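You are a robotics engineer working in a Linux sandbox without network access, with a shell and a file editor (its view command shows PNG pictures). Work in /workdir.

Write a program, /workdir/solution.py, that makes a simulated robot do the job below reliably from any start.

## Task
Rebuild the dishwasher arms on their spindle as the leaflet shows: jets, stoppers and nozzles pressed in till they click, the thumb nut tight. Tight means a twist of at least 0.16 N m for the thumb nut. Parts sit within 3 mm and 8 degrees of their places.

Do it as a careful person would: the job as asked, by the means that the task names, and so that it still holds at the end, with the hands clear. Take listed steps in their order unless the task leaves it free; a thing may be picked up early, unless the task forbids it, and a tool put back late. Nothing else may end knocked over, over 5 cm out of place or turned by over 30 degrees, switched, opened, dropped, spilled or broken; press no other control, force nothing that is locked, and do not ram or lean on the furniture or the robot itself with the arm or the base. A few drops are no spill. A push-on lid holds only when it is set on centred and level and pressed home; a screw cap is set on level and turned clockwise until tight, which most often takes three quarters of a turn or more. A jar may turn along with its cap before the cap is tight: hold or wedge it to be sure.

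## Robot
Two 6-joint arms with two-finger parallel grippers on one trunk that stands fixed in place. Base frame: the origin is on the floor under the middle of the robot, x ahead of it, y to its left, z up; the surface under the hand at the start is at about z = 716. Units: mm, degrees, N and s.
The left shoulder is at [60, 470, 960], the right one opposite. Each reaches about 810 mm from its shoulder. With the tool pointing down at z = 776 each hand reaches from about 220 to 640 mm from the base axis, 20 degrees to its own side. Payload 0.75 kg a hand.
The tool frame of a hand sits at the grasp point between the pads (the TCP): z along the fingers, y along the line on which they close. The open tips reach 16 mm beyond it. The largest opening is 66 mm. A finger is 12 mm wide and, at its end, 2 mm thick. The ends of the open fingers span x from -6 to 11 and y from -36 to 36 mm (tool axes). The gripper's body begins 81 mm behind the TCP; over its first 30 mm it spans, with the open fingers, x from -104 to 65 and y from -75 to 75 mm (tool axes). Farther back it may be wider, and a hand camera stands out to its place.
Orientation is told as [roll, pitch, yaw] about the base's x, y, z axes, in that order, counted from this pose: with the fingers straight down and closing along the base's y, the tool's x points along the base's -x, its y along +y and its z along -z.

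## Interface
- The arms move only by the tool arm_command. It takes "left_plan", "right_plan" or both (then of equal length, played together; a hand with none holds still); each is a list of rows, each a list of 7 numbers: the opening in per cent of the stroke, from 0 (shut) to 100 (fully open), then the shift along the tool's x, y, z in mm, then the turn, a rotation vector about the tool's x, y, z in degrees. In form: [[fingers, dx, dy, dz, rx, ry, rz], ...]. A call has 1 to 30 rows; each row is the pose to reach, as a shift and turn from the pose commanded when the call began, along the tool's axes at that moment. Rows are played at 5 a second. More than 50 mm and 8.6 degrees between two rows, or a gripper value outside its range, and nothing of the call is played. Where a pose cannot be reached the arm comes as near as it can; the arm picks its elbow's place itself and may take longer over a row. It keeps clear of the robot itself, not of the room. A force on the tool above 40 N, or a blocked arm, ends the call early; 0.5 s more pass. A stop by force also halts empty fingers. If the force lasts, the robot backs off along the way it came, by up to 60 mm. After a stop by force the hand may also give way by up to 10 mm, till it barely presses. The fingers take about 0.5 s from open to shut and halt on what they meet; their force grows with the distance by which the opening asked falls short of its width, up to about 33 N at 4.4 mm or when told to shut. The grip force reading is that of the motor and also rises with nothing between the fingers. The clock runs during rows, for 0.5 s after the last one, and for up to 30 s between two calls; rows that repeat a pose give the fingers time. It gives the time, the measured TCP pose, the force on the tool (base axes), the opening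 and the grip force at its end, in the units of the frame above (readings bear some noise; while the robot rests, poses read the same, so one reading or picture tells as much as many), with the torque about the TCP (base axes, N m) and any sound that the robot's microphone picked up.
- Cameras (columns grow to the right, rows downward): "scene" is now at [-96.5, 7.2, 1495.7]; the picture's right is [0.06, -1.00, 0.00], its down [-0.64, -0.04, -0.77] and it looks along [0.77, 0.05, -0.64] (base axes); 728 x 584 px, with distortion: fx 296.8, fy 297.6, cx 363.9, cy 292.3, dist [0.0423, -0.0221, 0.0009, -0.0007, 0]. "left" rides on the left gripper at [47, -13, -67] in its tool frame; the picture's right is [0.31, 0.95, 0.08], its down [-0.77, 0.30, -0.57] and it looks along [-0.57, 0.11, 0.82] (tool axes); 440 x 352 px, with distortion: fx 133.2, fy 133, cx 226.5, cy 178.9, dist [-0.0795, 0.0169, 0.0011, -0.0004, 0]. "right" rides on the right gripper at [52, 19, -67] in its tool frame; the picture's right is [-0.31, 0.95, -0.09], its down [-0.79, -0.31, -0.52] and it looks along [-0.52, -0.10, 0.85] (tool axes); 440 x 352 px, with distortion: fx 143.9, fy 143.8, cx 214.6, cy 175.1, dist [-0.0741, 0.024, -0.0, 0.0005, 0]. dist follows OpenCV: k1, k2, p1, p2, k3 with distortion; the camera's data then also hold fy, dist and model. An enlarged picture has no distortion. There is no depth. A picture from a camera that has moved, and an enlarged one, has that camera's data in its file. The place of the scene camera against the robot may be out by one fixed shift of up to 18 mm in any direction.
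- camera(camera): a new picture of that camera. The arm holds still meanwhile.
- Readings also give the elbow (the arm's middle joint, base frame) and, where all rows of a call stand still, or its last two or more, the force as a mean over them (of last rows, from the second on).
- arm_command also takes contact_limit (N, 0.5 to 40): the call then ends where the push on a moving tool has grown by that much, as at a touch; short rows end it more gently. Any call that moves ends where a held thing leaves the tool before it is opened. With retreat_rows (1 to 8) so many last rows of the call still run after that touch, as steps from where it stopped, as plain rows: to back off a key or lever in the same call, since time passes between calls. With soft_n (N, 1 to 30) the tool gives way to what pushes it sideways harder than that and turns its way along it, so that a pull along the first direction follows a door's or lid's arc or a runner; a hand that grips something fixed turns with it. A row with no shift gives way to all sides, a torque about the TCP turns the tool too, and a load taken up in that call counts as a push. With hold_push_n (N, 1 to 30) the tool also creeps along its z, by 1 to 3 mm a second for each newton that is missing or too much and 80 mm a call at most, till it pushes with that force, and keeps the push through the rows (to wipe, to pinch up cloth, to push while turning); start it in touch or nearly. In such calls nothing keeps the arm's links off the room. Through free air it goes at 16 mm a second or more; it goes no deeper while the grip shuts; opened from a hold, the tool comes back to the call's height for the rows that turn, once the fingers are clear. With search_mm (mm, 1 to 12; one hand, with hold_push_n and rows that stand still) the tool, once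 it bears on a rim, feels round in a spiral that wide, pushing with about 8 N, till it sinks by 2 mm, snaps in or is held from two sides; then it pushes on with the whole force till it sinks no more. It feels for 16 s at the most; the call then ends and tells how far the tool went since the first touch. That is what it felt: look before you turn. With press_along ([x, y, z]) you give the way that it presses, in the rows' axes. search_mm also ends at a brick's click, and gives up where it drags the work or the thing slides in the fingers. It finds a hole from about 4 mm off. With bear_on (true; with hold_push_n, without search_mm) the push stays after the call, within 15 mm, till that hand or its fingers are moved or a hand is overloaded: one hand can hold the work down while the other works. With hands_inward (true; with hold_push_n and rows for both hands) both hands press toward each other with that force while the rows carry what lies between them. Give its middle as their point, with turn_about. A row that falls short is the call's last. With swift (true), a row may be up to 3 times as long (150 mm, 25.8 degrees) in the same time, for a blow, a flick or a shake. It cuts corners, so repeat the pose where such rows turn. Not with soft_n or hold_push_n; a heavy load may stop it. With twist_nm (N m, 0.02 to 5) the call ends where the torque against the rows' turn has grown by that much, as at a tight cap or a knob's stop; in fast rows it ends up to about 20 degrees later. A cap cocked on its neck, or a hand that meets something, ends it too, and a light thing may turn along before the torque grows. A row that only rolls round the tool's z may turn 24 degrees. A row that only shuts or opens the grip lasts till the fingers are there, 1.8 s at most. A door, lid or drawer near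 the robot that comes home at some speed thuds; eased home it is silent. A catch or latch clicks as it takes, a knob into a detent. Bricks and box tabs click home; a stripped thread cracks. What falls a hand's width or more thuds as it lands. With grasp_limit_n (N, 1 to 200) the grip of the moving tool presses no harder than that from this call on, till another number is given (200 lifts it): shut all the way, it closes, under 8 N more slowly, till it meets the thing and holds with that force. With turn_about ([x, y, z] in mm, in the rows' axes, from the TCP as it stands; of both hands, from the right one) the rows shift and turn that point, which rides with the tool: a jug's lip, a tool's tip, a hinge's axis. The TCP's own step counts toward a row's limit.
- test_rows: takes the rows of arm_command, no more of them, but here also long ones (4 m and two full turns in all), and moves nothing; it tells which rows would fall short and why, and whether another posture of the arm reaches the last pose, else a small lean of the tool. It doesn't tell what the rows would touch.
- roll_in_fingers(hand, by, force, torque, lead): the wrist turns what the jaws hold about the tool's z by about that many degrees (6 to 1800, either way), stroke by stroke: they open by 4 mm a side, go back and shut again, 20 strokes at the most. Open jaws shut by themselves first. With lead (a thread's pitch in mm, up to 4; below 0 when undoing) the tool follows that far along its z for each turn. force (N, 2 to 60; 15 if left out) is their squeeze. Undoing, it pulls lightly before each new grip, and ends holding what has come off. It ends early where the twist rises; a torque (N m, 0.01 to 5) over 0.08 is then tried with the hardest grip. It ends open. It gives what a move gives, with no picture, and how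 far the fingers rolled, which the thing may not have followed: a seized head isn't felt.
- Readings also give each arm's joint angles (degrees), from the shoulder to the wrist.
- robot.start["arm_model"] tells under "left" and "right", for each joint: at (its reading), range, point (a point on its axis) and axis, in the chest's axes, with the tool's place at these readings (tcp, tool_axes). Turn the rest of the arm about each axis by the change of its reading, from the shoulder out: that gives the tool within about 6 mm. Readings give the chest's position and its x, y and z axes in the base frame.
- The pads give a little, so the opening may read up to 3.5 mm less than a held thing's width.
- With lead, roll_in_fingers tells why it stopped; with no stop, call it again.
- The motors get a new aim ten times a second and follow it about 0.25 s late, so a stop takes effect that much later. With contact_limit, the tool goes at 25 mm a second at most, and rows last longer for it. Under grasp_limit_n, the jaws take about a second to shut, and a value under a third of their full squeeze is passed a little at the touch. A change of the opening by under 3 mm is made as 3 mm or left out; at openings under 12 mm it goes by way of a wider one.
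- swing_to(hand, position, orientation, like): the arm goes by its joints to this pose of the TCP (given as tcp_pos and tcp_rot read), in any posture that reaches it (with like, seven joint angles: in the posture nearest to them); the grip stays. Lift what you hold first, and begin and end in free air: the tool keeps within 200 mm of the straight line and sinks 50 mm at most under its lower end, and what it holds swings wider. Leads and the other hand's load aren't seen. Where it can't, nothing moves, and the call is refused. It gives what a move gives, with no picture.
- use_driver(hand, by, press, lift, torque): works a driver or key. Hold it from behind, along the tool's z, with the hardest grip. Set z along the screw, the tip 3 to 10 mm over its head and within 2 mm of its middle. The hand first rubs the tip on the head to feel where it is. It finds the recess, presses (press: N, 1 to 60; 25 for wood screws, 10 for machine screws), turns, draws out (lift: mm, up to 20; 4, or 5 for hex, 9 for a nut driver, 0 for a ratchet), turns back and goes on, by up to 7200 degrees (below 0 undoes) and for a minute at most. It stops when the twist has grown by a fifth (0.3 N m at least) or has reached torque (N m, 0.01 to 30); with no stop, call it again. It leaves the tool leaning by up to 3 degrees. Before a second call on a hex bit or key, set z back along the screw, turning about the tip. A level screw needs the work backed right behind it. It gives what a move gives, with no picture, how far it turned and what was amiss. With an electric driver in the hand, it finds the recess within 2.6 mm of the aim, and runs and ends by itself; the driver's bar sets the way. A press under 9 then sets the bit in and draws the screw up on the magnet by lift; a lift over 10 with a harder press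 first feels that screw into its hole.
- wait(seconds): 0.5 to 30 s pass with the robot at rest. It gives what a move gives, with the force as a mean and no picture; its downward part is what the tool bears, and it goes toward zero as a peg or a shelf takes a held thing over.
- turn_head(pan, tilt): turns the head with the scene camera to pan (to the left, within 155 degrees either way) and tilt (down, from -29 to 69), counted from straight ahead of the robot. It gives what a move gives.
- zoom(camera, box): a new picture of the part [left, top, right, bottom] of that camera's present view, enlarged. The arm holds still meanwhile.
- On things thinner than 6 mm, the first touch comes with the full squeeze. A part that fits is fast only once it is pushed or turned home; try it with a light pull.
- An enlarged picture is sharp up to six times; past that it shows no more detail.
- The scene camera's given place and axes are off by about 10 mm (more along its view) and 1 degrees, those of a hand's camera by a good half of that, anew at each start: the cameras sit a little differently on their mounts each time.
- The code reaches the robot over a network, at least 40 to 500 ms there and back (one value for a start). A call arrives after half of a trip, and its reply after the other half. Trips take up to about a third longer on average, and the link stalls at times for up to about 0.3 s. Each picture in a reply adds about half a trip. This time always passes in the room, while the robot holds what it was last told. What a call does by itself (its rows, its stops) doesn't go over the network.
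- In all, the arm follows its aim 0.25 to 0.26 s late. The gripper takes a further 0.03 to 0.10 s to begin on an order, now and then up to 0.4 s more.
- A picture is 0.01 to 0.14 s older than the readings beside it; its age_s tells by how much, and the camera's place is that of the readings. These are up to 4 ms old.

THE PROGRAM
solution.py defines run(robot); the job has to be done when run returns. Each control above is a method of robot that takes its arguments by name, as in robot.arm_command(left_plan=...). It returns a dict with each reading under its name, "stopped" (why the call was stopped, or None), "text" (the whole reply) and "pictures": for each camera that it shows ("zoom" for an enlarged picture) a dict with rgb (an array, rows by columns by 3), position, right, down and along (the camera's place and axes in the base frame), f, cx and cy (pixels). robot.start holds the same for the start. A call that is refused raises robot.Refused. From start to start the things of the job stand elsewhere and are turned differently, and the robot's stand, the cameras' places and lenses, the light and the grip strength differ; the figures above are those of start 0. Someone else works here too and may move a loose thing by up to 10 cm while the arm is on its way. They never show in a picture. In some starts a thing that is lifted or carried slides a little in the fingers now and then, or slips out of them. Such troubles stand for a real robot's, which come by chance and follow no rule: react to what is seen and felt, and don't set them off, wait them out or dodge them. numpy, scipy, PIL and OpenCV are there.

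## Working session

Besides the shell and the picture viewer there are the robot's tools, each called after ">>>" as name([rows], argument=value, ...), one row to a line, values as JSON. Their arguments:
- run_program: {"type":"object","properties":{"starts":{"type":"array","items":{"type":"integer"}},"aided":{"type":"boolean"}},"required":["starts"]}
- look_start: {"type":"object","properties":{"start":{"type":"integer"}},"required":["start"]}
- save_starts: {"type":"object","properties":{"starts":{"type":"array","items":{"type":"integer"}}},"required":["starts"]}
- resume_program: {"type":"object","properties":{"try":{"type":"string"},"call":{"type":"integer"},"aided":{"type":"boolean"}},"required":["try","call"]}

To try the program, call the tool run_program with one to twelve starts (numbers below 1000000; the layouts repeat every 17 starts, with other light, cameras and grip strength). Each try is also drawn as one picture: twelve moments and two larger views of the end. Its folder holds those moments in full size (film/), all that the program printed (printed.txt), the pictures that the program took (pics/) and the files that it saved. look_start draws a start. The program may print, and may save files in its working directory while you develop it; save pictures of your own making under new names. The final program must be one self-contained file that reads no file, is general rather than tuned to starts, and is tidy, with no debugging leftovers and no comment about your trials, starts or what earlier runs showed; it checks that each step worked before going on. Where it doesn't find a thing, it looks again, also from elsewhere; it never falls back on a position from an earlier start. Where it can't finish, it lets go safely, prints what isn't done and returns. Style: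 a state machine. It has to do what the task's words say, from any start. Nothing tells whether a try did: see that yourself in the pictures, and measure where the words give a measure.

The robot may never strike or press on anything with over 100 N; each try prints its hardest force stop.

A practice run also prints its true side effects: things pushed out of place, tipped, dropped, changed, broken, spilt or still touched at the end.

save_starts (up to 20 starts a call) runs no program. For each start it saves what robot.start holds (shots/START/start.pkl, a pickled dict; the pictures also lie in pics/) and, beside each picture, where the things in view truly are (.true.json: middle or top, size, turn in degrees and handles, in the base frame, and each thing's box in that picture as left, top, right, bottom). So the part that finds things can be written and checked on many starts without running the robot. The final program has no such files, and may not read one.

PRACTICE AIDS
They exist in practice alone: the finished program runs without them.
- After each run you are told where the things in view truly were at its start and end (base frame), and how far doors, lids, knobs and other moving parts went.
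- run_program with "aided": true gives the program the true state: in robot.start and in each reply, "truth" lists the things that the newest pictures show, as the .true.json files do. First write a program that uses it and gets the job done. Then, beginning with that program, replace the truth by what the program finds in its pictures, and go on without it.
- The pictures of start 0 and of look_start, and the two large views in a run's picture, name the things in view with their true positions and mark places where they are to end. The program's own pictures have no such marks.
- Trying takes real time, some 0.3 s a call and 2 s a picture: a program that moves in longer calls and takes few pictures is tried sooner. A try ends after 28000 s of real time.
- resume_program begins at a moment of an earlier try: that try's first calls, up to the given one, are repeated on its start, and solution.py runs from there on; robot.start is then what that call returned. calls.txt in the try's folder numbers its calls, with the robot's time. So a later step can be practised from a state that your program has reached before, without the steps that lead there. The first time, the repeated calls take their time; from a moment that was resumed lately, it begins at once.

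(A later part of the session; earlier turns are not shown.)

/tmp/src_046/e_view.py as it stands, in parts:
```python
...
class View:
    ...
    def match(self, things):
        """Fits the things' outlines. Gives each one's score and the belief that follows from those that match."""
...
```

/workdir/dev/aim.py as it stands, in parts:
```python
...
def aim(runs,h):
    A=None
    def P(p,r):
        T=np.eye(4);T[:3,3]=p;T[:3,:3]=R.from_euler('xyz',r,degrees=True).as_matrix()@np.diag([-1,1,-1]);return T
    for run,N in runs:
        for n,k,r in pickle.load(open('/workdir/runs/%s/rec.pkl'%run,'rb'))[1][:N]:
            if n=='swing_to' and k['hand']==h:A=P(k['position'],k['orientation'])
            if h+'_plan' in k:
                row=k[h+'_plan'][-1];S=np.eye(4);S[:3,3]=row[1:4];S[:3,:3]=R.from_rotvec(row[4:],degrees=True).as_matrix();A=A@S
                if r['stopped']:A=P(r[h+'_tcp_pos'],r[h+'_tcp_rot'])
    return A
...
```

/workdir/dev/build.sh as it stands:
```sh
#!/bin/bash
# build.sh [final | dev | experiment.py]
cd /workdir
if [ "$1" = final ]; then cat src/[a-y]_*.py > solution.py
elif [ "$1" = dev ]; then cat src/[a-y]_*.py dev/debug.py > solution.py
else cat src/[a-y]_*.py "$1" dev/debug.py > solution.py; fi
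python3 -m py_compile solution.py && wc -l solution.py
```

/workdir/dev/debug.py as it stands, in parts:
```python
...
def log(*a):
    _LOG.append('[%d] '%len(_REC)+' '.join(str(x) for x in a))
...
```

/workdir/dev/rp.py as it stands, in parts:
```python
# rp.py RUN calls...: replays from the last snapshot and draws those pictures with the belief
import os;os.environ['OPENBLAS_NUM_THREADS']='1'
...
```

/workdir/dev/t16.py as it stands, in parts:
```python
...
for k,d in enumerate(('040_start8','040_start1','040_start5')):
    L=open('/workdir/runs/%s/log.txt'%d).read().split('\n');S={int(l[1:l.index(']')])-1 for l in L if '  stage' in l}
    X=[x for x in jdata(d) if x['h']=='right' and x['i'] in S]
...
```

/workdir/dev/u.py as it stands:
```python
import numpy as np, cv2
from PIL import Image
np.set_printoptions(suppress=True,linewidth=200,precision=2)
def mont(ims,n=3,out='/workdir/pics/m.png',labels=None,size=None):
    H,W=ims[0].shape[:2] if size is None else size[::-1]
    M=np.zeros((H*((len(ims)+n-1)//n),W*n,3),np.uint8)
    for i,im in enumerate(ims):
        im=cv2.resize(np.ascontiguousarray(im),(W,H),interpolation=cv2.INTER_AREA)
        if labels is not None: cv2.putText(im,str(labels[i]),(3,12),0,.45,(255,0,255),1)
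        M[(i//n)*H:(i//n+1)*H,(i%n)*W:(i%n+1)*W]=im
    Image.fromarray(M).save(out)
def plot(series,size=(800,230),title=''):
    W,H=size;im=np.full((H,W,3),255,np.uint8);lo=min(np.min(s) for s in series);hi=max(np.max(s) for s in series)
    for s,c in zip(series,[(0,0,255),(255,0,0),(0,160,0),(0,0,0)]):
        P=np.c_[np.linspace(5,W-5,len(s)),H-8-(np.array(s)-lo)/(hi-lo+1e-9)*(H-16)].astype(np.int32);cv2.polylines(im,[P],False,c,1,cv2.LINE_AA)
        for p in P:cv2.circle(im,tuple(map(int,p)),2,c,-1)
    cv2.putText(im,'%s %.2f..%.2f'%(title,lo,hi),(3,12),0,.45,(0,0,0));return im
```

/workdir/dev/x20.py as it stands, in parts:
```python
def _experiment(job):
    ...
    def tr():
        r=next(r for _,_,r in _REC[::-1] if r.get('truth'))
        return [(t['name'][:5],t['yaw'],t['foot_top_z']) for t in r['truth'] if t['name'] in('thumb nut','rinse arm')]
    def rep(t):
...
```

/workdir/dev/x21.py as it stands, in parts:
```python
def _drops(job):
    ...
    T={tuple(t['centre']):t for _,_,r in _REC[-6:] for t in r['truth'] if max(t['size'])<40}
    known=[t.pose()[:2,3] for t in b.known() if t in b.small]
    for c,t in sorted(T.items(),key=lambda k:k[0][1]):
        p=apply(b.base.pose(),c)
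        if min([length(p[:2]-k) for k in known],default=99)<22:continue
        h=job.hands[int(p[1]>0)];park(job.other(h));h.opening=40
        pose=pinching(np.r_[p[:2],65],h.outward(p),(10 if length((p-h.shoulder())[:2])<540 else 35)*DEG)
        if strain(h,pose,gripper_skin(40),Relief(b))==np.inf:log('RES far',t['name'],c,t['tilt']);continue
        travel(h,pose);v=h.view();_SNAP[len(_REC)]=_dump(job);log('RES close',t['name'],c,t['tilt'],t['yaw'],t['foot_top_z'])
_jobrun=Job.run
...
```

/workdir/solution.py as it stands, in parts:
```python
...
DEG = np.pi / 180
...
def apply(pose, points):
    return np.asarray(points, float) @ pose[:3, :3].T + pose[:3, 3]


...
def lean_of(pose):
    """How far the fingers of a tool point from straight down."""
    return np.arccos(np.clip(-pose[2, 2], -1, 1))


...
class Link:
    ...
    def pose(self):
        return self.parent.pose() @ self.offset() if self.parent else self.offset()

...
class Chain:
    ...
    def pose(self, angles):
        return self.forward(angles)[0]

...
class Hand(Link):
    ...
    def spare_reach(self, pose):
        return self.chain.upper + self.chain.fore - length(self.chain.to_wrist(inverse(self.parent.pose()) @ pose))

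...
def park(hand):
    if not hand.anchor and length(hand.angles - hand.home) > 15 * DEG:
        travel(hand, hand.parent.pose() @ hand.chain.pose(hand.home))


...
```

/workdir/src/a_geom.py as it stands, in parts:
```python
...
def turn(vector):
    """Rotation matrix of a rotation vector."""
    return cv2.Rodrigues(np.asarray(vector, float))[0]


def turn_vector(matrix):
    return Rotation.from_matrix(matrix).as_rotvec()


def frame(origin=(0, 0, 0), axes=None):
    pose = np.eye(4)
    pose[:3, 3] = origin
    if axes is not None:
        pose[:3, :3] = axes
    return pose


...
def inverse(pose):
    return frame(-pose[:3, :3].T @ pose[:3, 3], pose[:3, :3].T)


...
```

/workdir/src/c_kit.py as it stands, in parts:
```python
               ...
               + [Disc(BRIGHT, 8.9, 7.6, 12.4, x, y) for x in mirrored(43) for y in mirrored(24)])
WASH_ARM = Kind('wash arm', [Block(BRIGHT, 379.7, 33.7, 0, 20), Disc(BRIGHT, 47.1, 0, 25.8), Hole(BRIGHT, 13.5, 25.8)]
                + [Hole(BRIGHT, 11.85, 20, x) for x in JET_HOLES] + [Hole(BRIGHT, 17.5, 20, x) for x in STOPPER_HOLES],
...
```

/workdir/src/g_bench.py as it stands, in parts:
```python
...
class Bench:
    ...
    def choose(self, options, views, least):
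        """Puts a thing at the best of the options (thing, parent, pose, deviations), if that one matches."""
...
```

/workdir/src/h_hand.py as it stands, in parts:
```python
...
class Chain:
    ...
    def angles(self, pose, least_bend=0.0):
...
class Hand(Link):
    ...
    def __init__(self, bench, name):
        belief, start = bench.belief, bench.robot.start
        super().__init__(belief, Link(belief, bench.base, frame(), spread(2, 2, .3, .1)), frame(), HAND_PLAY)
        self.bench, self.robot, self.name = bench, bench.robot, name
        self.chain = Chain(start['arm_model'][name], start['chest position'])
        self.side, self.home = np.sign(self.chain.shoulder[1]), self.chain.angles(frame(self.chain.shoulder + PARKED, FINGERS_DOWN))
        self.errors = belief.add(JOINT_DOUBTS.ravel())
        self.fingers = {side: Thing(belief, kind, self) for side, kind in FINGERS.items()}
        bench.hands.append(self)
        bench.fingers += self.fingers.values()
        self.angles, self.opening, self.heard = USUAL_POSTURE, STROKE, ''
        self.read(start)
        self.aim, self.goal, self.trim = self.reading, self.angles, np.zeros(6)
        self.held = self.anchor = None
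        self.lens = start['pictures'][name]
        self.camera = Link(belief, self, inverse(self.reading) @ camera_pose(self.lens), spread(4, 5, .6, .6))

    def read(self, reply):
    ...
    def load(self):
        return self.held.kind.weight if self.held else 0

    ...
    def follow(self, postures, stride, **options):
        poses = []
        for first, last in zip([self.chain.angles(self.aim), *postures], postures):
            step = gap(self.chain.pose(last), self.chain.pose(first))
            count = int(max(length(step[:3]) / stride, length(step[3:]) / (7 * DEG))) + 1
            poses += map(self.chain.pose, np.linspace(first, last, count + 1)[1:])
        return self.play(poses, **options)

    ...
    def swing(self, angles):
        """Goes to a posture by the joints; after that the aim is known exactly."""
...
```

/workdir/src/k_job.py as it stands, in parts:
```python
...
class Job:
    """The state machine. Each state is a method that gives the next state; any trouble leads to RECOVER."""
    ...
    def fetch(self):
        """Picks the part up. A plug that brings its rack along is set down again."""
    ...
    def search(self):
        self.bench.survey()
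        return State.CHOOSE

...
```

View /workdir/pics/m.png

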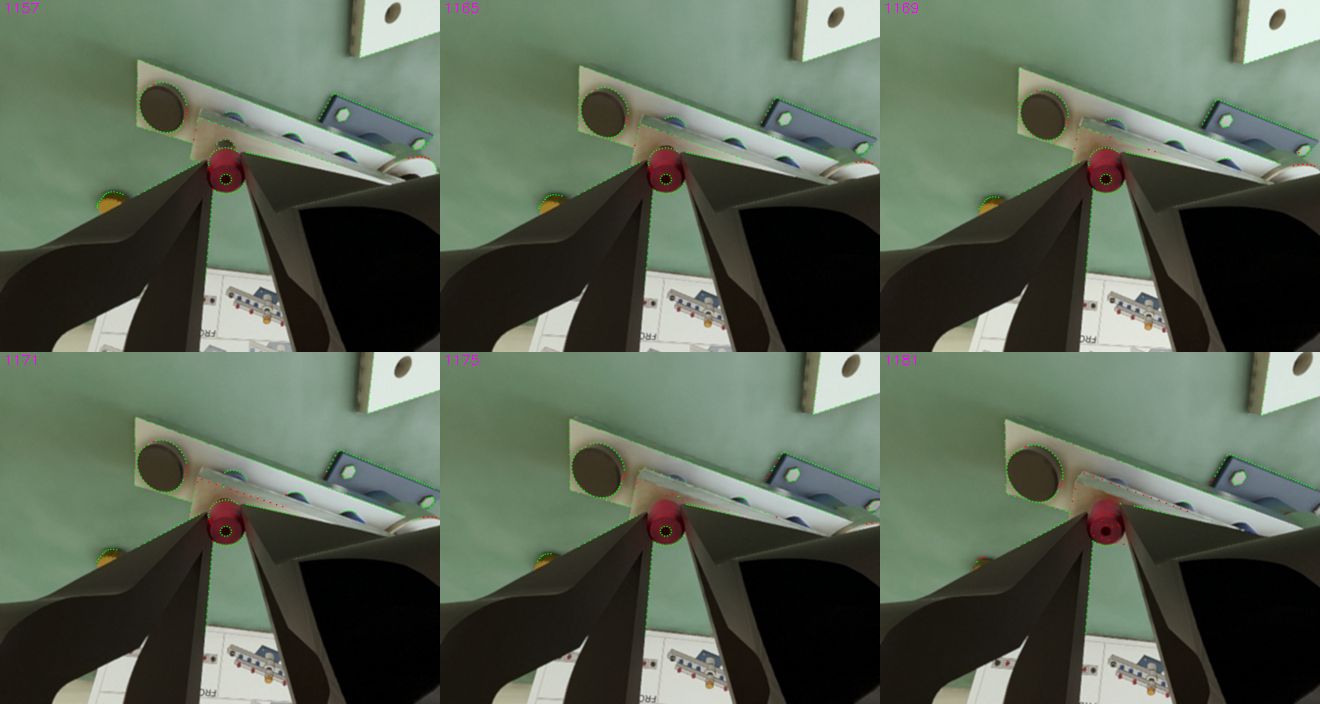

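```bash
cd /workdir && cat > dev/pr.py <<'P'
# pr.py RUN...: true foot height (over the level seat) through each press
import pickle,re,sys,numpy as np
for run in sys.argv[1:]:
    st,rec=pickle.load(open('/workdir/runs/%s/rec.pkl'%run,'rb'));L=open('/workdir/runs/%s/log.txt'%run).read().split('\n')
    z0=st['truth'][0]['foot_top_z'][0] if 'rack' not in st['truth'][0]['name'] else 0;z0=min(t['foot_top_z'][0] for t in st['truth'])
    seq=[];print(run)
    for l in L:
        m=re.match(r'\[(\d+)\] +(\w+) (.*)',l)
        if not m:continue
        n=int(m[1])
        if m[2]=='PLAN':kind=m[3].split()[0];x=int(re.search(r'\((-?\d+)',m[3])[1]);hd=m[3][m[3].rfind('(')+2:][:1]+m[3].split()[-1][:-1]
        if m[2]=='STATE' and m[3].startswith('insert'):seq=[];nc=0
        if m[2]=='centre':nc+=1;off=m[3][m[3].index('['):];o=np.array(off.strip('[]').split(),float);last=o if o[2]>-.3 or nc==1 else last
        if m[2]=='push':
            r=rec[n-1][2];p=np.array(r['pictures']['zoom']['position'])+80*np.array(r['pictures']['zoom']['along'])
            T=min((t for t in r['truth'] if kind in t['name']),key=lambda t:np.linalg.norm(p-t['centre']),default=None);A=[t for t in r['truth'] if t['name']==('rinse arm' if kind=='nozzle' else 'wash arm')]
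            seq.append('%s/%s'%(T and int(T['foot_top_z'][0]-z0-(89 if kind=='nozzle' else 51)),A and A[0]['tilt']))
        if 'pressed' in l and (kind=='nozzle' or len(sys.argv)<3 or 'snap' not in l or abs(x)>130):print(' ',n,kind[:3],x,hd,'c%d'%nc,last[:2],*seq[:3],seq[-1],'snap'*('snap' in l))
P
python3 dev/pr.py 047_start{0,1,5,16}
```

```text
047_start0Traceback (most recent call last):
  File "/workdir/dev/pr.py", line 13, in <module>
    if m[2]=='centre':nc+=1;off=m[3][m[3].index('['):];o=np.array(off.strip('[]').split(),float);last=o if o[2]>-.3 or nc==1 else last
                      ^^
NameError: name 'nc' is not defined. Did you mean: 'np'?
```

```bash
cd /workdir && sed -i 's/seq=\[\];print(run)/seq=[];nc=0;print(run)/' dev/pr.py; python3 dev/pr.py 047_start{0,1,5,16}
```

```text
047_start0
  253 jet 135 r0 c7 [-0.2  0.1] 3/0 -1/1 -5/3 -7/3 snap
  708 jet -135 r25 c3 [-0.9 -0. ] -1/1 -5/3 -5/3 -7/3 snap
  772 sto 174 r0 c5 [-1.3  0.2] 4/1 -1/1 -6/3 -9/3 snap
  819 sto -174 l20 c1 [-0.2  0.2] 3/0 -2/1 -7/3 -10/3 snap
  1167 noz 140 r0 c30 [0.6 0.2] 12/5 12/5 12/5 
  1251 noz 140 r0 c17 [-0.5 -0.2] 10/5 10/5 10/5 
  1364 noz 140 r0 c30 [ 0.3 -0.8] 7/6 7/6 7/6 
  1451 noz 140 r0 c17 [ 1.3 -0.8] 8/6 8/6 8/6 
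047_start1
  396 jet 135 r0 c7 [0.2 0.3] 4/0 0/1 -4/2 -7/3 snap
  811 jet -135 l15 c6 [ 0.9 -0. ] 1/0 -4/3 -5/3 -6/3 snap
  903 sto 174 r0 c24 [0.9 0.5] 5/0 1/0 -6/3 -9/3 snap
  957 sto -174 l20 c5 [-1.1  0.9] 0/0 -6/3 -8/3 -9/3 snap
  1181 noz 140 r0 c6 [-0.8 -0.2] 5/2 1/3 -2/4 -12/5 snap
  1401 noz 75 r0 c6 [0.1 0.2] -14/0 -28/0 -31/3 -32/3 
047_start5
  255 jet 135 r0 c5 [-0.7 -0.7] 4/0 1/0 -4/2 -6/3 snap
  661 jet -95 r15 c30 [-0.3 -0.4] 9/0 8/0 8/0 
  785 jet -135 r20 c10 [0.4 1.2] 3/0 -3/2 -5/3 -7/3 snap
  859 sto 174 r0 c7 [-1.2 -0.3] 5/0 2/0 -4/2 -9/3 
  913 sto 174 r0 c10 [-1.4 -0.4] 6/0 1/0 -4/2 -9/3 
  957 sto 174 r0 c5 [0.  0.2] 7/0 3/0 -3/1 -9/4 
  1052 sto 174 r0 c16 [-0.6 -0. ] 5/1 1/1 -4/2 -9/3 snap
  1103 sto -174 l20 c3 [ 0.1 -0.3] 2/0 -4/2 -7/3 -9/3 snap
  1318 noz 140 r0 c10 [0.5 0. ] 5/2 2/3 0/3 -11/5 snap
  1387 noz 75 r0 c16 [-0.5  0.1] 4/4 3/4 3/4 
  1415 noz 75 r0 c5 [ 0.4 -0.2] 5/3 4/4 4/4 
  1441 noz 75 r0 c4 [-0.9 -0.4] 4/4 3/4 3/4 
  1511 noz 75 r0 c8 [-0.8  0.2] 5/4 3/4 3/4 
  1541 noz 75 r0 c6 [-1.3 -0.4] 4/4 3/4 3/4 
  1569 noz 75 r0 c5 [0.3 0.3] 6/3 4/4 4/4 
  1662 noz 75 r0 c12 [-0.8 -0.7] 4/4 3/4 3/4 
  1696 noz 75 r0 c8 [-0.4  0.7] 4/4 3/4 3/4 
  1738 noz 75 r0 c12 [ 0.3 -0.6] 4/4 3/4 3/4 
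  1813 noz 75 r0 c10 [-0.8  0.3] 5/4 3/4 3/4 
047_start16
  367 jet 135 r0 c14 [-0.7 -0.2] 5/0 0/1 -4/3 -6/3 snap
  722 jet -135 l15 c5 [-1.1  0.6] 1/1 -4/3 -5/3 -7/3 snap
  770 sto 174 r5 c2 [-1.9 -0.1] 4/0 0/1 -6/3 -9/3 snap
  844 sto -174 l20 c17 [-0.5  0.7] 2/0 -5/2 -7/3 -7/3 snap
  1089 noz 140 r0 c1 [-0.6  0.2] 6/2 2/3 2/3 
  1205 noz 140 r0 c7 [-0.5 -0.1] 2/3 -1/4 -4/4 -13/6 snap
  1306 noz 75 r0 c10 [-0.5  0.2] 1/4 1/4 0/4 -4/4 snap
  1367 noz -75 l25 c5 [-0.6  0.6] 4/4 3/4 1/4 -6/5 snap
```

```bash
cd /workdir && W=120 dev/lg 047_start0 1012 1053 'arm_\|STATE\|see' | tail -15; W=120 dev/lg 047_start1 1240 1284 'arm_\|STATE\|see' | tail -16;  W=120 dev/lg 047_start1 1366 1386 'arm_\|STATE' | sed 's/cam.*//' | tr '\n' ' ' | cut -c1-900; cd dev; python3 rp.py 047_start0 1024 1030 1034 1040 1046 1052
```

```text
[1026] centre 3.0 [-0.1 0.2 0.5]
[1028] centre 1.7 [-0.8 -0.2 -0.9]
[1030] centre 1.7 [-0.8 -0.2 -0.8]
[1032] centre 1.7 [0.1 0.1 -0.9]
[1034] centre 0.4 [-0.4 -0.1 -1.8]
[1036] push 4 [-1.9 0. -5.6] [-9.3 -5.3 2.8] [0.4 0.6 8.1] [-2.6 0.3] [0.5 0.6]
[1038] push 5 [0.3 1. -2.4] [0. -0.6 8.2] [0.1 1.1 7.4] [-3.5 0.3] [0.7 0.8]
[1040] push 8 [0.5 1. -1.8] [4.1 1.6 11.3] [-0.4 0.8 5.7] [-3.7 0.8] [1. 1.1]
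[1042] push 12 [-0.3 0.9 -1.6] [-1.8 -0.8 13.9] [-0.5 0.3 5.] [-4.2 0.8] [1. 1.1]
[1044] push 16 [-0.4 0.9 -1.4] [-10.5 -5.6 16.] [-0.4 0. 4.2] [-4.6 0.6] [1. 0.8]
[1046] push 20 [0.3 0.8 -0.6] [3.2 0.8 21.2] [-0.1 0.1 3.6] [-4.8 0.5] [1. 0.6]
[1048] push 24 [0.8 0.9 -1.1] [6.9 3.5 23.3] [-0.1 -0.1 3.2] [-5.2 0.7] [1.2 0.7]
[1050] push 28 [0.5 0.9 -0.5] [10. 3.4 26.7] [0. -0.1 3.] [-5.5 0.6] [1.4 0.7]
[1052] push 32 [-0.2 1. -2.1] [5.2 1.6 26.9] [0. -0.5 2.1] [-6.1 0.8] [1.4 0.8]
[1053] TROUBLE the right arm stopped in row 1 (right hand): the force on the tool passed its limit at 40 N (the readings
[1255] centre 2.4 [-0.4 -0.9 -0.9]
[1257] centre 2.4 [-0.5 -0.8 -0.7]
[1259] centre 2.4 [-0.5 -0.8 -0.6]
[1261] centre 2.4 [-0.6 -0.6 -0.8]
[1263] centre 2.4 [-0.5 -0.6 -0.7]
[1265] centre 1.1 [-0.7 -0.2 -2.8]
[1267] push 4 [2.7 -0.1 -1.9] [4.9 1.5 9.8] [0.1 -1. 9.5] [-3.7 -0.5] [-1.9 0.3]
[1269] push 5 [2.2 -0.2 -1.6] [-4.6 -5.2 8.7] [0.2 -0.8 7.9] [-3.7 -0.2] [-1.6 0.2]
[1271] push 8 [1.7 -0.6 -1.7] [-1.3 -2.7 10.2] [-0. -0.2 6.5] [-3.9 0.1] [-1.3 -0.]
[1273] push 12 [0.9 -0.6 -1.5] [-4.8 -7.1 13.4] [-0.1 -0.1 5.4] [-4.1 0.1] [-1.2 -0.2]
[1275] push 16 [0.6 -0.8 -0.9] [2.5 -0.2 18.6] [-0.1 0. 4.7] [-4.2 0.] [-1.1 -0.2]
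[1277] push 20 [-0. -0.5 -3.1] [0.4 -0.9 17.8] [-0.2 -0.1 1.4] [-4.3 -0.1] [-1.1 -0.5]
[1279] push 24 [0.1 -0.8 -1.3] [11.6 6.2 28.4] [-0.4 0. 0.7] [-4.4 -0.5] [-1.5 -0.9]
[1281] push 28 [0.7 -0.6 -0.6] [-1.1 -3. 27.] [-0.5 0.1 0.6] [-4.4 -0.7] [-1.7 -1.]
[1283] push 32 [1. -0.6 -0.8] [-0.2 -2.8 30.4] [-0.5 0. 0.4] [-4.6 -0.6] [-1.9 -1.2]
[1284] TROUBLE the right arm stopped in row 1 (right hand): the force on the tool passed its limit at 41 N (the readings
[1367] see spin:98 wash:49 rins:62 rack:100 thum:97 nozz:106 nozz:20  [1367] stage 9 [3.8 1.2 10.8] [1369] see spin:97 wash:30 rins:22 thum:97 nozz:89 nozz:12  [1369] see rins:89 nozz:99  [1369] stage 3 [5. 0.9 18.8] [1369] held [3.31 0.19 28.86] [-0.01 -0.01 -1.] [1371] see spin:100 wash:33 rins:93 rack:100 thum:100 stop:7 nozz:100 nozz:98  [1371] centre 21.8 [0.6 -1.8 21.6] [1373] see spin:97 wash:24 rins:6 rack:100 thum:100 nozz:77 nozz:0  [1373] centre 14.6 [-6.9 0. 5.8] [1375] see spin:98 wash:25 rins:8 rack:100 thum:100 nozz:80 nozz:1  [1375] centre 14.6 [-3.9 0.5 3.] [1377] see spin:97 wash:24 rins:7 rack:100 thum:100 nozz:85 nozz:2  [1377] centre 14.6 [-1.3 -0.4 2.] [1379] see spin:95 wash:28 rins:5 rack:100 thum:100 nozz:88 nozz:4  [1379] centre 13.3 [0.1 0.2 0.8] [1381] see spin:93 wash:30 rins:11 rack:100 thum:73 nozz:88 nozz:1  [1381] centre 12.0 [-0.5 -0.2 -2.8] [1383] see s
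```

View /workdir/pics/m.png

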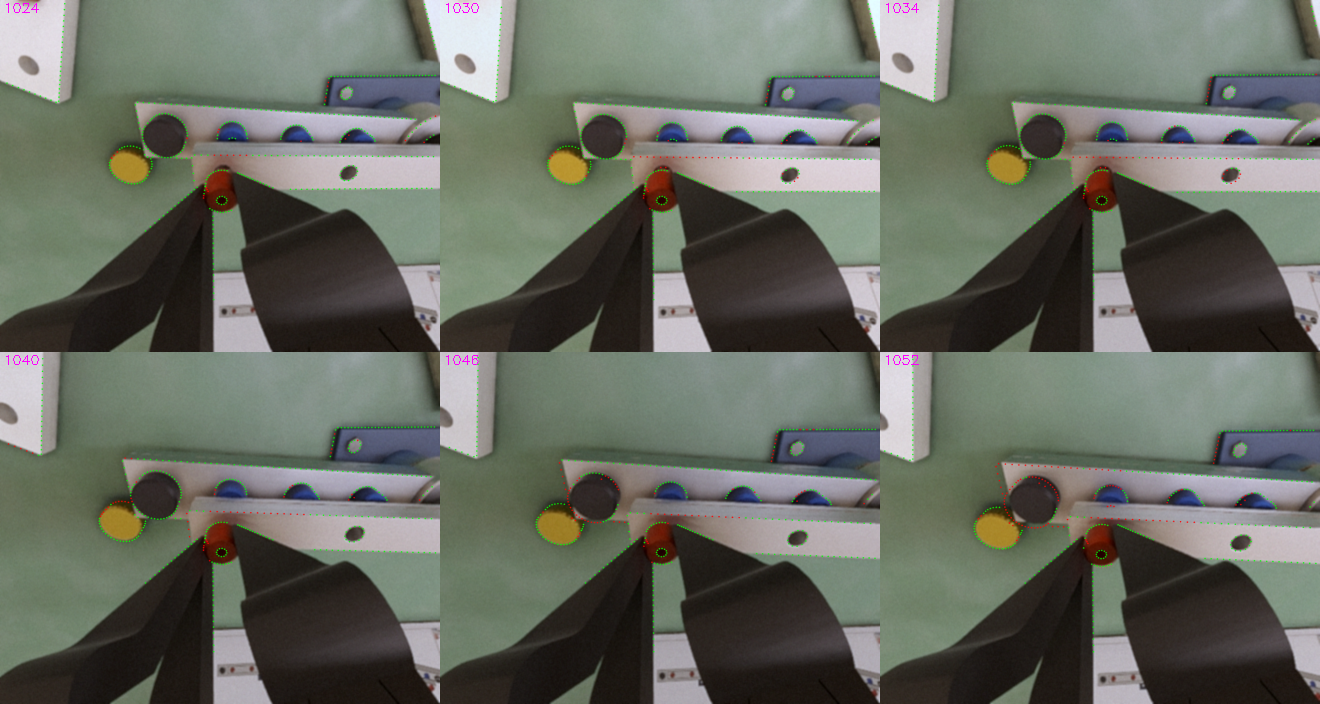

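```bash
cd /workdir && dev/lg 047_start5 596 655 'arm_\|STATE\|see' | sed 's/^\[[0-9]*\] //;s/centre //' | tr '\n' ' ' | cut -c1-800; echo; grep PLAN runs/047_start3/log.txt | head -2;  dev/lg 047_start3 100 175 'arm_\|STATE\|see' | sed 's/^\[[0-9]*\] //;s/centre //' | tr '\n' ' ' | cut -c1-1300; echo; dev/lg 047_start3 270 284 'STATE\|see\|arm_' | tr '\n' ' '; echo;  dev/lg 047_start13 955 962 'see'; cd dev; python3 rp.py 047_start3 113 118 167
```

```text
stage 3 [1.2 0.4 3.] held [8.23 0.08 28.4] [-0.31 -0.01 -0.95] 6.0 [0.2 0.2 5.4] 4.2 [-0.7 -0.5 4.4] 2.7 [-1. -0.2 4.4] 2.7 [-1. -0.2 4.4] 2.7 [-1.7 0.5 4.5] 2.7 [-1.7 0.6 4.5] 2.7 [-0.1 0.8 4.5] 1.2 [0.3 1.2 4.3] 1.2 [0.5 0.9 4.3] 1.2 [-1.9 -1.3 3.] 1.2 [-0.1 -1.1 3.2] 1.2 [-0.1 -1.1 3.2] 1.2 [0.8 1.3 3.9] 1.2 [-0.3 1.6 3.7] 1.2 [-0.6 -0.8 3.] 1.2 [-0.6 -0.8 3.1] 1.2 [-0.7 -0.8 3.1] 1.2 [-0.7 -0.8 3.1] 1.2 [-1.2 -1.2 1.1] 1.2 [-0.2 -0.2 1.] -0.1 [-0. 0.2 1.1] -1.4 [0.6 0.7 1.2] -1.4 [1.2 1.3 1.5] -1.4 [-0.2 0.8 0.3] -1.4 [-0.5 0.6 0.2] -1.4 [-0.5 0.6 0.2] -1.4 [-0.5 0.3 0.2] -1.4 [-0.7 0.1 0.1] -1.4 [-0.7 0.1 0.1] 

[29] PLAN thrust washer (0, 0, 35) 6.1 ('left', 25)
[62] PLAN thrust washer (0, 0, 35) 0.0 ('right', 0)
1.8 [-0.8 0.3 2.4] 1.8 [-0. 0.6 2.2] 0.5 [-0.8 -0.2 -1.] sink 66 [-0.4 -0.4 65.4] 0.7 sink 63 [0.5 -0. 62.2] 1.5 sink 60 [0.5 0.5 60.] 0.3 sink 55 [0.3 0. 55.8] 0.3 sink 49 [-0. -0.5 49.8] -1.2 sink 39 [0. -0.7 40.4] -0.6 sink 29 [0.2 -0.8 29.] 1.3 sink 19 [0.3 -0.8 17.9] 0.2 sink 10 [0.7 -0.5 8.9] 0.3 sink 6 [1.1 -0.1 5.6] 0.0 sink 3 [0.8 0.2 2.9] 0.3 sink 0 [0.8 0.2 1.1] 0.8 sink -3 [0.9 0.2 1.] 5.0 sink -6 [1. 0.2 0.9] 8.3 sink -9 [1.1 0.2 0.8] 13.5 PLAN wash arm (0 0 41) 6.7 ('right' 15) stage 42 [0.9 0.9 0.4] stage 28 [-1.1 0.2 -1.6] stage 17 [-0.1 -0.1 -0.4] stage 9 [-0.7 -1.1 -1.1] stage 3 [-0.4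 -0.2 -0.2] final [-0.1 -0.5 -0.5] final [-0.8 -0.5 -1.] final [-2.5 -0.8 -1.8] held [-0.25 0.08 19.9] [0.26 -0.01 -0.97] stage 42 [-1.2 -1.3 1.4] stage 28 [-0.6 -1.1 -8.5] stage 17 [-0.2 -1.4 -6.3] stage 9 [-1. -0.4 -4.6] stage 3 [-1. -1.1 -2.9] held [-0.04 1.07 19.46] [0.26 -0.08 -0.96] 5.1 [-0.9 0.2 2.1] 3.8 [-0.1 1.4 2.2] 3.8 [-0.6 0.7 1.2] 2.5 [0.6 0.4 0.1] 1.2 [0.3 0.4 -1.] sink 60 [-0. 0.1 60.2] -2.8 sink 57 [0.4 -0.1 57.7] -2.6 sink 54 [0.1 0. 56.4] -0.6 sink 51 [0.3 -0.1 55.2] 0.4 sink 47 [0.1 -0.1 54.3] 1.6 sink 42 [0.2 -0. 51.4] 2.7 sink 37 [0.4 0.1 48.] 3.7 sink 29 [0.3 -0.1 42.9] 8.5 TROUBLE the wash arm is stuck on the spindle 

[270] wait r {'seconds': 1.0} -> [405.1 -94.6 823.1] F [4 4 15] w 46.2  [272] TROUBLE the wash arm sits askew in the fingers [273] wait r {'seconds': 1.0} -> [403.5 -96.3 866.7] F [0 -2 -13] w 46.2  [274] sink 130 [-1.7 -1.5 129.1] -1.9 [275] sink 127 [-2.2 -2. 124.4] -3.8 [276] sink 123 [-1.7 -1.1 121.2] -1.6 [277] sink 117 [-0.5 0.9 117.4] 0.0 [278] sink 109 [0.2 1.5 111.] 0.3 [279] sink 99 [0.2 1.5 101.5] 0.9 [280] sink 89 [1.1 1.3 92.9] 1.1 [281] sink 79 [1.4 1.6 89.9] 8.2 
[955] push 20 [0.5 -0.4 -1.4] [-4.4 -4.8 19.4] [0.3 0.6 0.5] [3. 0.8] [0.1 3.3]
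[955] RES pressed 20 [0.5 -0.4 -1.4] 0.5 snap
[956] r 3 [0 -13 0 -22] -> [500.8 -72.8 802.9] F [0 0 10] w 16.3 
[957] r 2 [44 0 0 0] -> [499.2 -71.3 802.9] F [-2 -1 7] w 29.4 
[958] r 4 [44 -16 4 -50] -> [496.2 -72.7 819.1] F [0 -1 -8] w 29.4 
[959] STATE choose 1652.5 real 2820
[959] PLAN jet (-135 0 10) 8.4 ('right' 35)
[959] STATE fetch 1652.5 real 2821
[960] r 6 [44 1 3 -27] -> [489.8 -76.1 846.8] F [2 1 -7] w 29.4 
[961] r 18 [44 -85 176 -20] -> [502.2 -58.2 814.2] F [7 2 2] w 29.4 stopped in row 13 (right hand): the arm was blocked; the commanded pose is now the measured one 
[961] TROUBLE the right arm stopped in row 13 (right hand): the arm was blocked; the commanded pose is now the measured one
[961] STATE recover 1659.3 real 2829
[962] wait r {'seconds': 1.0} -> [503.6 -63.5 812.9] F [6 3 2] w 29.4 
[962] STATE free_hands 1661.2 real 2831
```

View /workdir/pics/m.png

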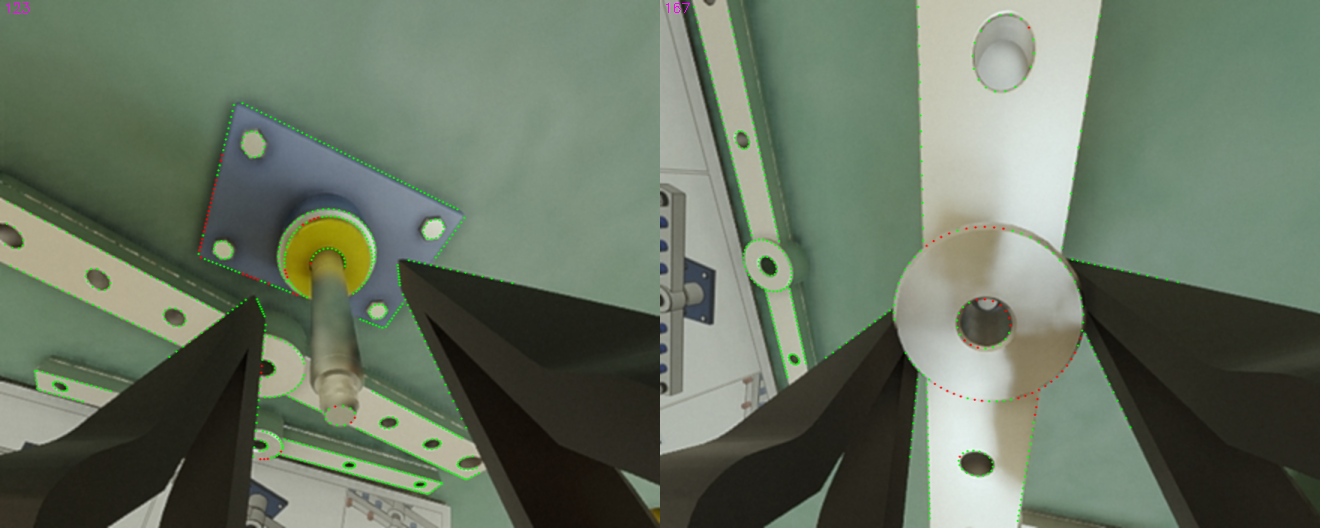

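```bash
cd /workdir/dev && cat jd2.py | head -30; python3 jd2.py 047_start13 956 964; python3 jd2.py 047_start3 164 175;  python3 - <<'P'
import pickle,numpy as np
for run,rng in(('047_start3',range(140,176,3)),('047_start13',range(145,173,3)),('047_start13',range(955,970))):
    st,rec=pickle.load(open('/workdir/runs/%s/rec.pkl'%run,'rb'))
    print([(n,t['tilt'],int(t['yaw'])) for n in rng for t in rec[n-1][2].get('truth',[]) if t['name']=='wash arm'])
print(np.round(rec[960][1]['right_plan']).astype(int)[:14,1:].tolist(),rec[960][2]['left_tcp_pos'],rec[960][2]['time_s']-rec[959][2]['time_s'])
P
```

```text
from jd import *
d,a,b=sys.argv[1],int(sys.argv[2]),int(sys.argv[3])
f=lambda v:' '.join('%5.2f'%x for x in v)
for x in jdata(d):
    if a<=x['i']<=b:print(x['i'],'dc',f(x['dc'][:3]),'| dq',f(x['dq'][:5]),'| e',f(x['e'][:5]))
956 dc -0.08 -2.01 -0.60 | dq -0.03  0.37 -0.49  0.26  0.47 | e  0.01 -1.21 -0.23 -0.18  0.30
957 dc  0.00  0.00  0.00 | dq  0.11 -0.10  0.23  0.34 -0.19 | e -0.10 -1.11 -0.45 -0.52  0.49
958 dc  0.11 -4.31 -1.73 | dq -0.00 -0.98 -1.52  0.13  3.91 | e  0.01 -4.44 -0.66 -0.25  0.27
960 dc  0.04 -2.02 -1.49 | dq  0.03 -2.46 -0.90  0.24  4.90 | e  0.02 -4.00 -1.25 -0.38  0.37
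164 dc  0.03  0.07  0.19 | dq  0.12  0.04  0.35 -0.71 -0.57 | e  0.08 -2.08  0.03 -0.32 -0.04
166 dc  0.03  0.04  0.19 | dq  0.04 -0.07  0.28 -0.02 -0.21 | e  0.07 -1.96 -0.06 -0.31 -0.03
168 dc  0.02  0.37  0.40 | dq -0.00  0.01  0.49  0.02 -0.75 | e  0.09 -1.61 -0.15 -0.40 -0.04
169 dc -0.01  0.23  0.17 | dq -0.04  0.04  0.43 -0.08 -0.68 | e  0.13 -1.41 -0.41 -0.34  0.28
170 dc -0.00  0.23  0.16 | dq  0.05  0.03  0.22 -0.07 -0.30 | e  0.07 -1.21 -0.47 -0.26  0.22
171 dc -0.00  0.26  0.18 | dq -0.02 -0.07  0.36 -0.06 -0.47 | e  0.08 -0.87 -0.64 -0.22  0.28
172 dc -0.00  0.31  0.20 | dq -0.03  0.04  0.10  0.08 -0.17 | e  0.10 -0.60 -0.55 -0.32 -0.02
173 dc -0.00  0.35  0.22 | dq  0.00  0.24  0.15 -0.07 -0.41 | e  0.10 -0.48 -0.49 -0.28 -0.15
174 dc -0.00  0.49  0.26 | dq -0.00  0.30  0.13 -0.06 -0.47 | e  0.10 -0.30 -0.36 -0.26 -0.38
175 dc -0.00  0.65  0.31 | dq -0.00  0.35  0.38 -0.08 -0.75 | e  0.09  0.01 -0.43 -0.23 -0.52
[(140, 0, -98), (143, 0, -97), (146, 1, 92), (149, 2, 92), (152, 2, 92), (155, 2, 92), (158, 2, 92), (161, 3, 92), (164, 3, 92), (167, 3, 92), (170, 4, 92), (173, 4, 92)]
[(145, 1, -93), (148, 1, -93), (151, 1, -93), (154, 2, -93), (157, 2, -93), (160, 2, -93), (163, 2, -93), (166, 1, -93), (169, 2, -93), (172, 1, -92)]
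[(955, 3, -99), (956, 3, -98), (957, 3, -100), (958, 0, -98), (959, 0, -98), (960, 0, -98), (961, 1, -171), (962, 0, -175), (963, 0, -175), (964, 0, -175), (965, 0, -175), (966, 0, -175), (967, 0, -175), (968, 0, -175), (969, 0, -175)]
[[10, 0, 22, 0, 2, 0], [21, 0, 44, -1, 5, 1], [21, 0, 44, -1, 5, 1], [25, -2, 53, 0, 3, 1], [25, -2, 53, 0, 3, 1], [10, 15, 40, 0, -1, -1], [-4, 33, 26, 0, -4, -2], [-11, 49, 28, -1, -7, -3], [-17, 66, 31, -1, -9, -4], [-24, 83, 33, -1, -11, -5], [-31, 100, 35, -2, -14, -6], [-38, 117, 37, -3, -16, -7], [-45, 134, 39, -3, -18, -8], [-52, 151, 41, -4, -21, -9]] [312.2, 466.8, 1030.9] 3.2000000000000455
```

```bash
cd /workdir/dev && cat > snap.py <<'P'
import os;os.environ['OPENBLAS_NUM_THREADS']='1'
import pickle,glob,sys
import numpy as np
def load(run,n,sol=None):
    d='/workdir/runs/'+run;G={'_HOOK':lambda *a:0}
    src=open(sol).read() if sol else ''.join(open(f).read() for f in sorted(glob.glob('/workdir/src/[a-y]_*.py')))+open('/workdir/dev/debug.py').read()
    exec(compile(src,'solution.py','exec'),G);st,rec=pickle.load(open(d+'/rec.pkl','rb'))
    G['_Spy'](type('R',(),dict(start=st,Refused=KeyError)));S=pickle.load(open(d+'/snap.pkl','rb'))
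    return G,G['_load'](S[max(k for k in S if k<=n)]),rec
P
python3 - <<'P'
from snap import *
G,job,rec=load('047_start13',959);globals().update(G);h=job.puller
print(h.angles/DEG,h.pose()[:3,3],lean_of(h.pose())/DEG,job.bench.spindle.pose()[:2,3],h.spare_reach(h.pose()))
it=iter(rec[959:])
def play(poses,**k):
    print([apply(job.bench.base.pose(),p[:3,3]).round().astype(int).tolist() for p in poses]);h.read(next(it)[2]);h.aim=poses[-1];print(h.pose()[:3,3],apply(job.bench.base.pose(),h.reading[:3,3]),h.angles/DEG)
h.play=play;c=h.cross
def cross(a,b,t):print(a[:3,3],b[:3,3]);c(a,b,t)
h.cross=cross;park(h);print(rec[960][2]['right_joint angles'],rec[959][2]['right_joint angles'])
P
grep PLAN ../runs/047_start13/log.txt | sed 's/.*PLAN//' | tr '\n' ' ' | cut -c1-500; grep -m3 -A0 "force on" ../runs/047_start{0,1,5}/log.txt | grep -v TROU | cut -c9-110
```

```text
[ 40.98 -28.04  45.09   4.54  63.53  -6.86] [498.01 -92.83  93.13] 11.19497036830012 [ 484.53 -185.93] 43.48680689166565
[498.01 -92.83 150.76] [ 302.38 -488.23  307.  ]
[[504, -86, 136], [503, -87, 129], [502, -87, 140], [500, -88, 152], [499, -90, 164], [497, -91, 175], [495, -92, 187], [493, -94, 198], [491, -96, 210]]
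[491.89 -96.12 120.38] [489.92 -95.36 120.42] [ 40.97 -30.47  44.22   4.85  68.28  -6.69]
[[492, -95, 180], [491, -94, 150], [490, -95, 120], [490, -95, 120], [485, -101, 148], [485, -101, 148], [480, -115, 171], [473, -130, 191], [457, -162, 202], [441, -194, 212], [425, -226, 222], [409, -258, 233], [393, -290, 244], [377, -321, 255], [361, -353, 267], [345, -385, 278], [329, -416, 290], [313, -448, 302], [297, -479, 315], [297, -479, 300]]
[504.16 -77.34  88.7 ] [503.02 -77.88  87.87] [ 41.97 -30.33  51.98   3.9   50.48  -3.75]
[42.0, 48.4, 0.0, 63.3, 3.9, 50.6, -3.8] [41.0, 48.3, 0.0, 55.4, 4.9, 68.4, -6.7]
 thrust washer (0, 0, 35) inf None  thrust washer (0, 0, 35) 0.2 ('right', 0)  wash arm (0, 0, 41) 11.6 ('right', 20)  jet (135, 0, 10) 0.0 ('right', 0)  jet (135, 0, 10) 0.0 ('right', 0)  jet (95, 0, 10) 0.3 ('right', 0)  jet (55, 0, 10) 1.5 ('right', 10)  jet (-55, 0, 10) 6.4 ('right', 25)  jet (-55, 0, 10) 0.9 ('right', 10)  jet (-95, 0, 10) 9.7 ('right', 35)  jet (-95, 0, 10) 2.4 ('right', 15)  jet (-135, 0, 10) 8.4 ('right', 35)  jet (-135, 0, 10) 8.2 ('right', 35)  jet (-135, 0, 10) 4.3 ('
047_start0/log.txt:[147] arm_ r 11 [  0 -56 -67  10]  -> [535.3, -122.9, 849.0] F [-21 -12  -2] w 47.5

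047_start0/log.txt:[1053] arm_ r 1 [0 3 1 7]  -> [501.2, -254.7, 820.5] F [-4 -2  4] w 13.3 stopped in

047_start1/log.txt:[141] arm_ r 10 [  0 -11 -59   3]  -> [511.4, -107.3, 831.5] F [-14  -6  -3] w 46.5

047_start1/log.txt:[423] arm_ r 2 [  0   3  -1 -16]  -> [385.5, -153.0, 767.7] F [2 2 1] w 16.4 stoppe

047_start5/log.txt:[158] arm_ r 12 [   0  -40 -128   32]  -> [575.5, -177.8, 846.8] F [-24  -8  -3] w 
```

```bash
cd /workdir/dev && python3 - <<'P'
from snap import *
G,job,rec=load('047_start13',959);globals().update(G);h=job.puller
it=iter(rec[959:961])
def play(poses,**k):
    print([apply(job.bench.base.pose(),p[:3,3]).round().astype(int).tolist() for p in poses]);h.read(next(it)[2]);h.aim=poses[-1]
h.play=play;c=h.cross
def cross(a,b,t):print(a[:3,3],b[:3,3],t[:3,3]);c(a,b,t);exit()
h.cross=cross;job.choose();print(job.helper.anchor,job.helper.pose()[:3,3],job.thing.pose()[:3,3]);print(rec[960][2]['text'][-420:]);job.fetch()
P
dev/lg 047_start13 1 1 2>/dev/null; ./lg 047_start13 400 540 'see\|wait\|arm_\|stage\|final' | sed 's/^\[[0-9]*\] //;s/pull //' | awk 'NR<6||NR%9==0' | cut -c1-90; grep STATE ../runs/047_start13/log.txt | awk '{printf "%s %d|",$3,$4}' | cut -c1-700
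```

```text
None [342.17 450.23 301.23] [417.43  91.76   6.12]
_joint angles: [42.0, 48.4, 0.0, 63.3, 3.9, 50.6, -3.8]
right_elbow: [256.0, -293.1, 1115.0]
right joints allow a turn about the tool's z of: [180.0, -170.0]
chest position: [-0.0, -0.1, 960.1]
chest axes: [[1.0, 0.0001, -0.0001], [-0.0001, 1.0, 0.0001], [0.0001, -0.0001, 1.0]]
head pan, tilt: [-12.1, 52.0]
stops so far: 1
stopped in row 13 (right hand): the arm was blocked; the commanded pose is now the measured one
[498.01 -92.83 112.16] [433.05  91.31 112.16] [433.05  91.31  96.6 ]
[[504, -86, 136], [503, -87, 129], [502, -87, 139], [501, -88, 149], [500, -89, 159], [499, -90, 168]]
[[495, -92, 144], [490, -95, 120], [490, -95, 120], [490, -97, 111], [490, -97, 111], [486, -78, 128], [482, -59, 146], [475, -42, 146], [468, -25, 146], [461, -8, 146], [454, 9, 147], [448, 26, 147], [441, 43, 148], [434, 60, 148], [427, 77, 149], [429, 83, 171], [431, 86, 194], [432, 89, 217]]
[[449, 64, 194], [465, 38, 171], [478, 10, 149], [489, -19, 128], [497, -48, 107], [503, -78, 88], [503, -78, 88], [495, -43, 91], [484, -9, 95], [470, 25, 99], [454, 58, 104], [435, 90, 110], [435, 90, 94]]
held [1.82 -0.17 26.6] [0.02 0.01 -1.]
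0.5 0.1 0.1 [3. 1. -7.] [0 0 7 1 0 0 -73 143]
0.5 0.2 0.2 [-2. -1. -8.] [0 0 7 1 0 0 -74 143]
0.8 0.3 0.5 [0. -0. -10.] [1 0 7 1 0 0 -74 143]
1.1 1.3 1.8 [-1. -1. -12.] [2 1 7 1 0 0 -74 143]
2.0 2.1 3.5 [-2. -2. -11.] [2 0 6 0 0 0 -74 141]
3.6 3.1 6.0 [3. 2. -11.] [5 1 6 0 0 0 -74 141]
5.0 2.8 7.1 [2. 1. -11.] [6 1 6 0 0 0 -73 141]
6.1 2.1 7.5 [3. 2. -10.] [6 0 6 0 0 0 -73 141]
7.4 3.1 9.8 [2. 1. -10.] [8 1 6 0 0 0 -73 141]
8.4 2.7 10.4 [2. 1. -10.] [9 0 6 0 0 0 -73 141]
prepare 0|choose 64|fetch 64|pass_on 91|choose 113|fetch 113|thread 141|choose 185|fetch 185|thread 211|recover 236|back_off 237|thread 239|choose 284|fetch 284|choose 316|steady_rack 316|shift_rack 316|choose 362|steady_rack 362|choose 391|fetch 391|insert 518|press 539|choose 552|fetch 552|insert 964|press 979|choose 992|fetch 992|insert 1393|press 1417|choose 1435|leave_rack 1435|choose 1451|fetch 1451|pass_on 1474|choose 1492|fetch 1492|insert 1516|press 1534|choose 1545|fetch 1545|pass_on 1577|choose 1597|fetch 1597|insert 1621|press 1637|choose 1652|fetch 1652|recover 1659|free_hands 1661|search 1665|choose 1665|fetch 1665|insert 1700|recover 1709|back_off 1711|insert 1713|recover 1719Traceback (most recent call last):
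  File "<stdin>", line 8, in <module>
  File "solution.py", line 1978, in f
    class _Spy:
    
  File "solution.py", line 1656, in fetch
    pick(hand, thing, self.plan.hold)
    ~~~~^^^^^^^^^^^^^^^^^^^^^^^^^^^^^
  File "solution.py", line 1433, in pick
    grasp(hand, thing, hold)
    ~~~~~^^^^^^^^^^^^^^^^^^^
  File "solution.py", line 1426, in grasp
    surround(hand, thing, hold, thing.kind.width + SPARE_OPENING, apply(thing.pose(), thing.kind.corners)[:, 2].max())
    ~~~~~~~~^^^^^^^^^^^^^^^^^^^^^^^^^^^^^^^^^^^^^^^^^^^^^^^^^^^^^^^^^^^^^^^^^^^^^^^^^^^^^^^^^^^^^^^^^^^^^^^^^^^^^^^^^^
  File "solution.py", line 1417, in surround
    approach(hand, lambda: above(hand, thing.pose() @ hold, entry), PINCH, thing)
    ~~~~~~~~^^^^^^^^^^^^^^^^^^^^^^^^^^^^^^^^^^^^^^^^^^^^^^^^^^^^^^^^^^^^^^^^^^^^^
  File "solution.py", line 1368, in approach
    travel(hand, slanting(hand, target(), HOVER))
    ~~~~~~^^^^^^^^^^^^^^^^^^^^^^^^^^^^^^^^^^^^^^^
  File "solution.py", line 1318, in travel
    hand.cross(over_here, over_there, target)
    ~~~~~~~~~~^^^^^^^^^^^^^^^^^^^^^^^^^^^^^^^
  File "<stdin>", line 7, in cross
  File "solution.py", line 1044, in cross
    self.follow(postures + self.line(across, down), 40)
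    ~~~~~~~~~~~^^^^^^^^^^^^^^^^^^^^^^^^^^^^^^^^^^^^^^^^
  File "solution.py", line 1010, in follow
    return self.play(poses, **options)
           ~~~~~~~~~^^^^^^^^^^^^^^^^^^
  File "<stdin>", line 5, in play
StopIteration
```

```bash
cd /workdir/dev && python3 - > x22.py <<'P'
from snap import *
G,job,rec=load('047_start13',959);h=job.puller
print('_A=np.array(%r);_Q=np.array(%r);_R=%r'%(h.aim.tolist(),h.angles.tolist(),[rec[i][1]['right_plan'] for i in(959,960)]))
print('''
def _go(job):
    h=job.puller;r=job.robot;h.swing(h.home)
    for split in(18,2):
        h.swing(h.home);h.swing(_Q-np.array([0,3,0,0,0,0])*DEG);h.follow([_Q],10);h.follow([h.chain.angles(_A)],10);h.read(r.arm_command(right_plan=_R[0]));log('RES q',h.angles/DEG)
        P=[frame()]+[frame(x[1:4],turn(np.array(x[4:])*DEG)) for x in _R[1]]
        for i in range(0,18,split):
            rows=[np.r_[44,s[:3,3],turn_vector(s[:3,:3])/DEG].tolist() for s in inverse(P[i])@np.array(P[i+1:i+1+split])]
            a=h.read(r.arm_command(right_plan=rows));log('RES',i+split,(h.angles/DEG).round(),h.reading[:3,3].round(),h.force.round(),a['stopped'] or '')
            if a['stopped']:break
Job.run=_go
''')
P
cd ..; dev/build.sh dev/x22.py
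```

```text
2009 solution.py
```

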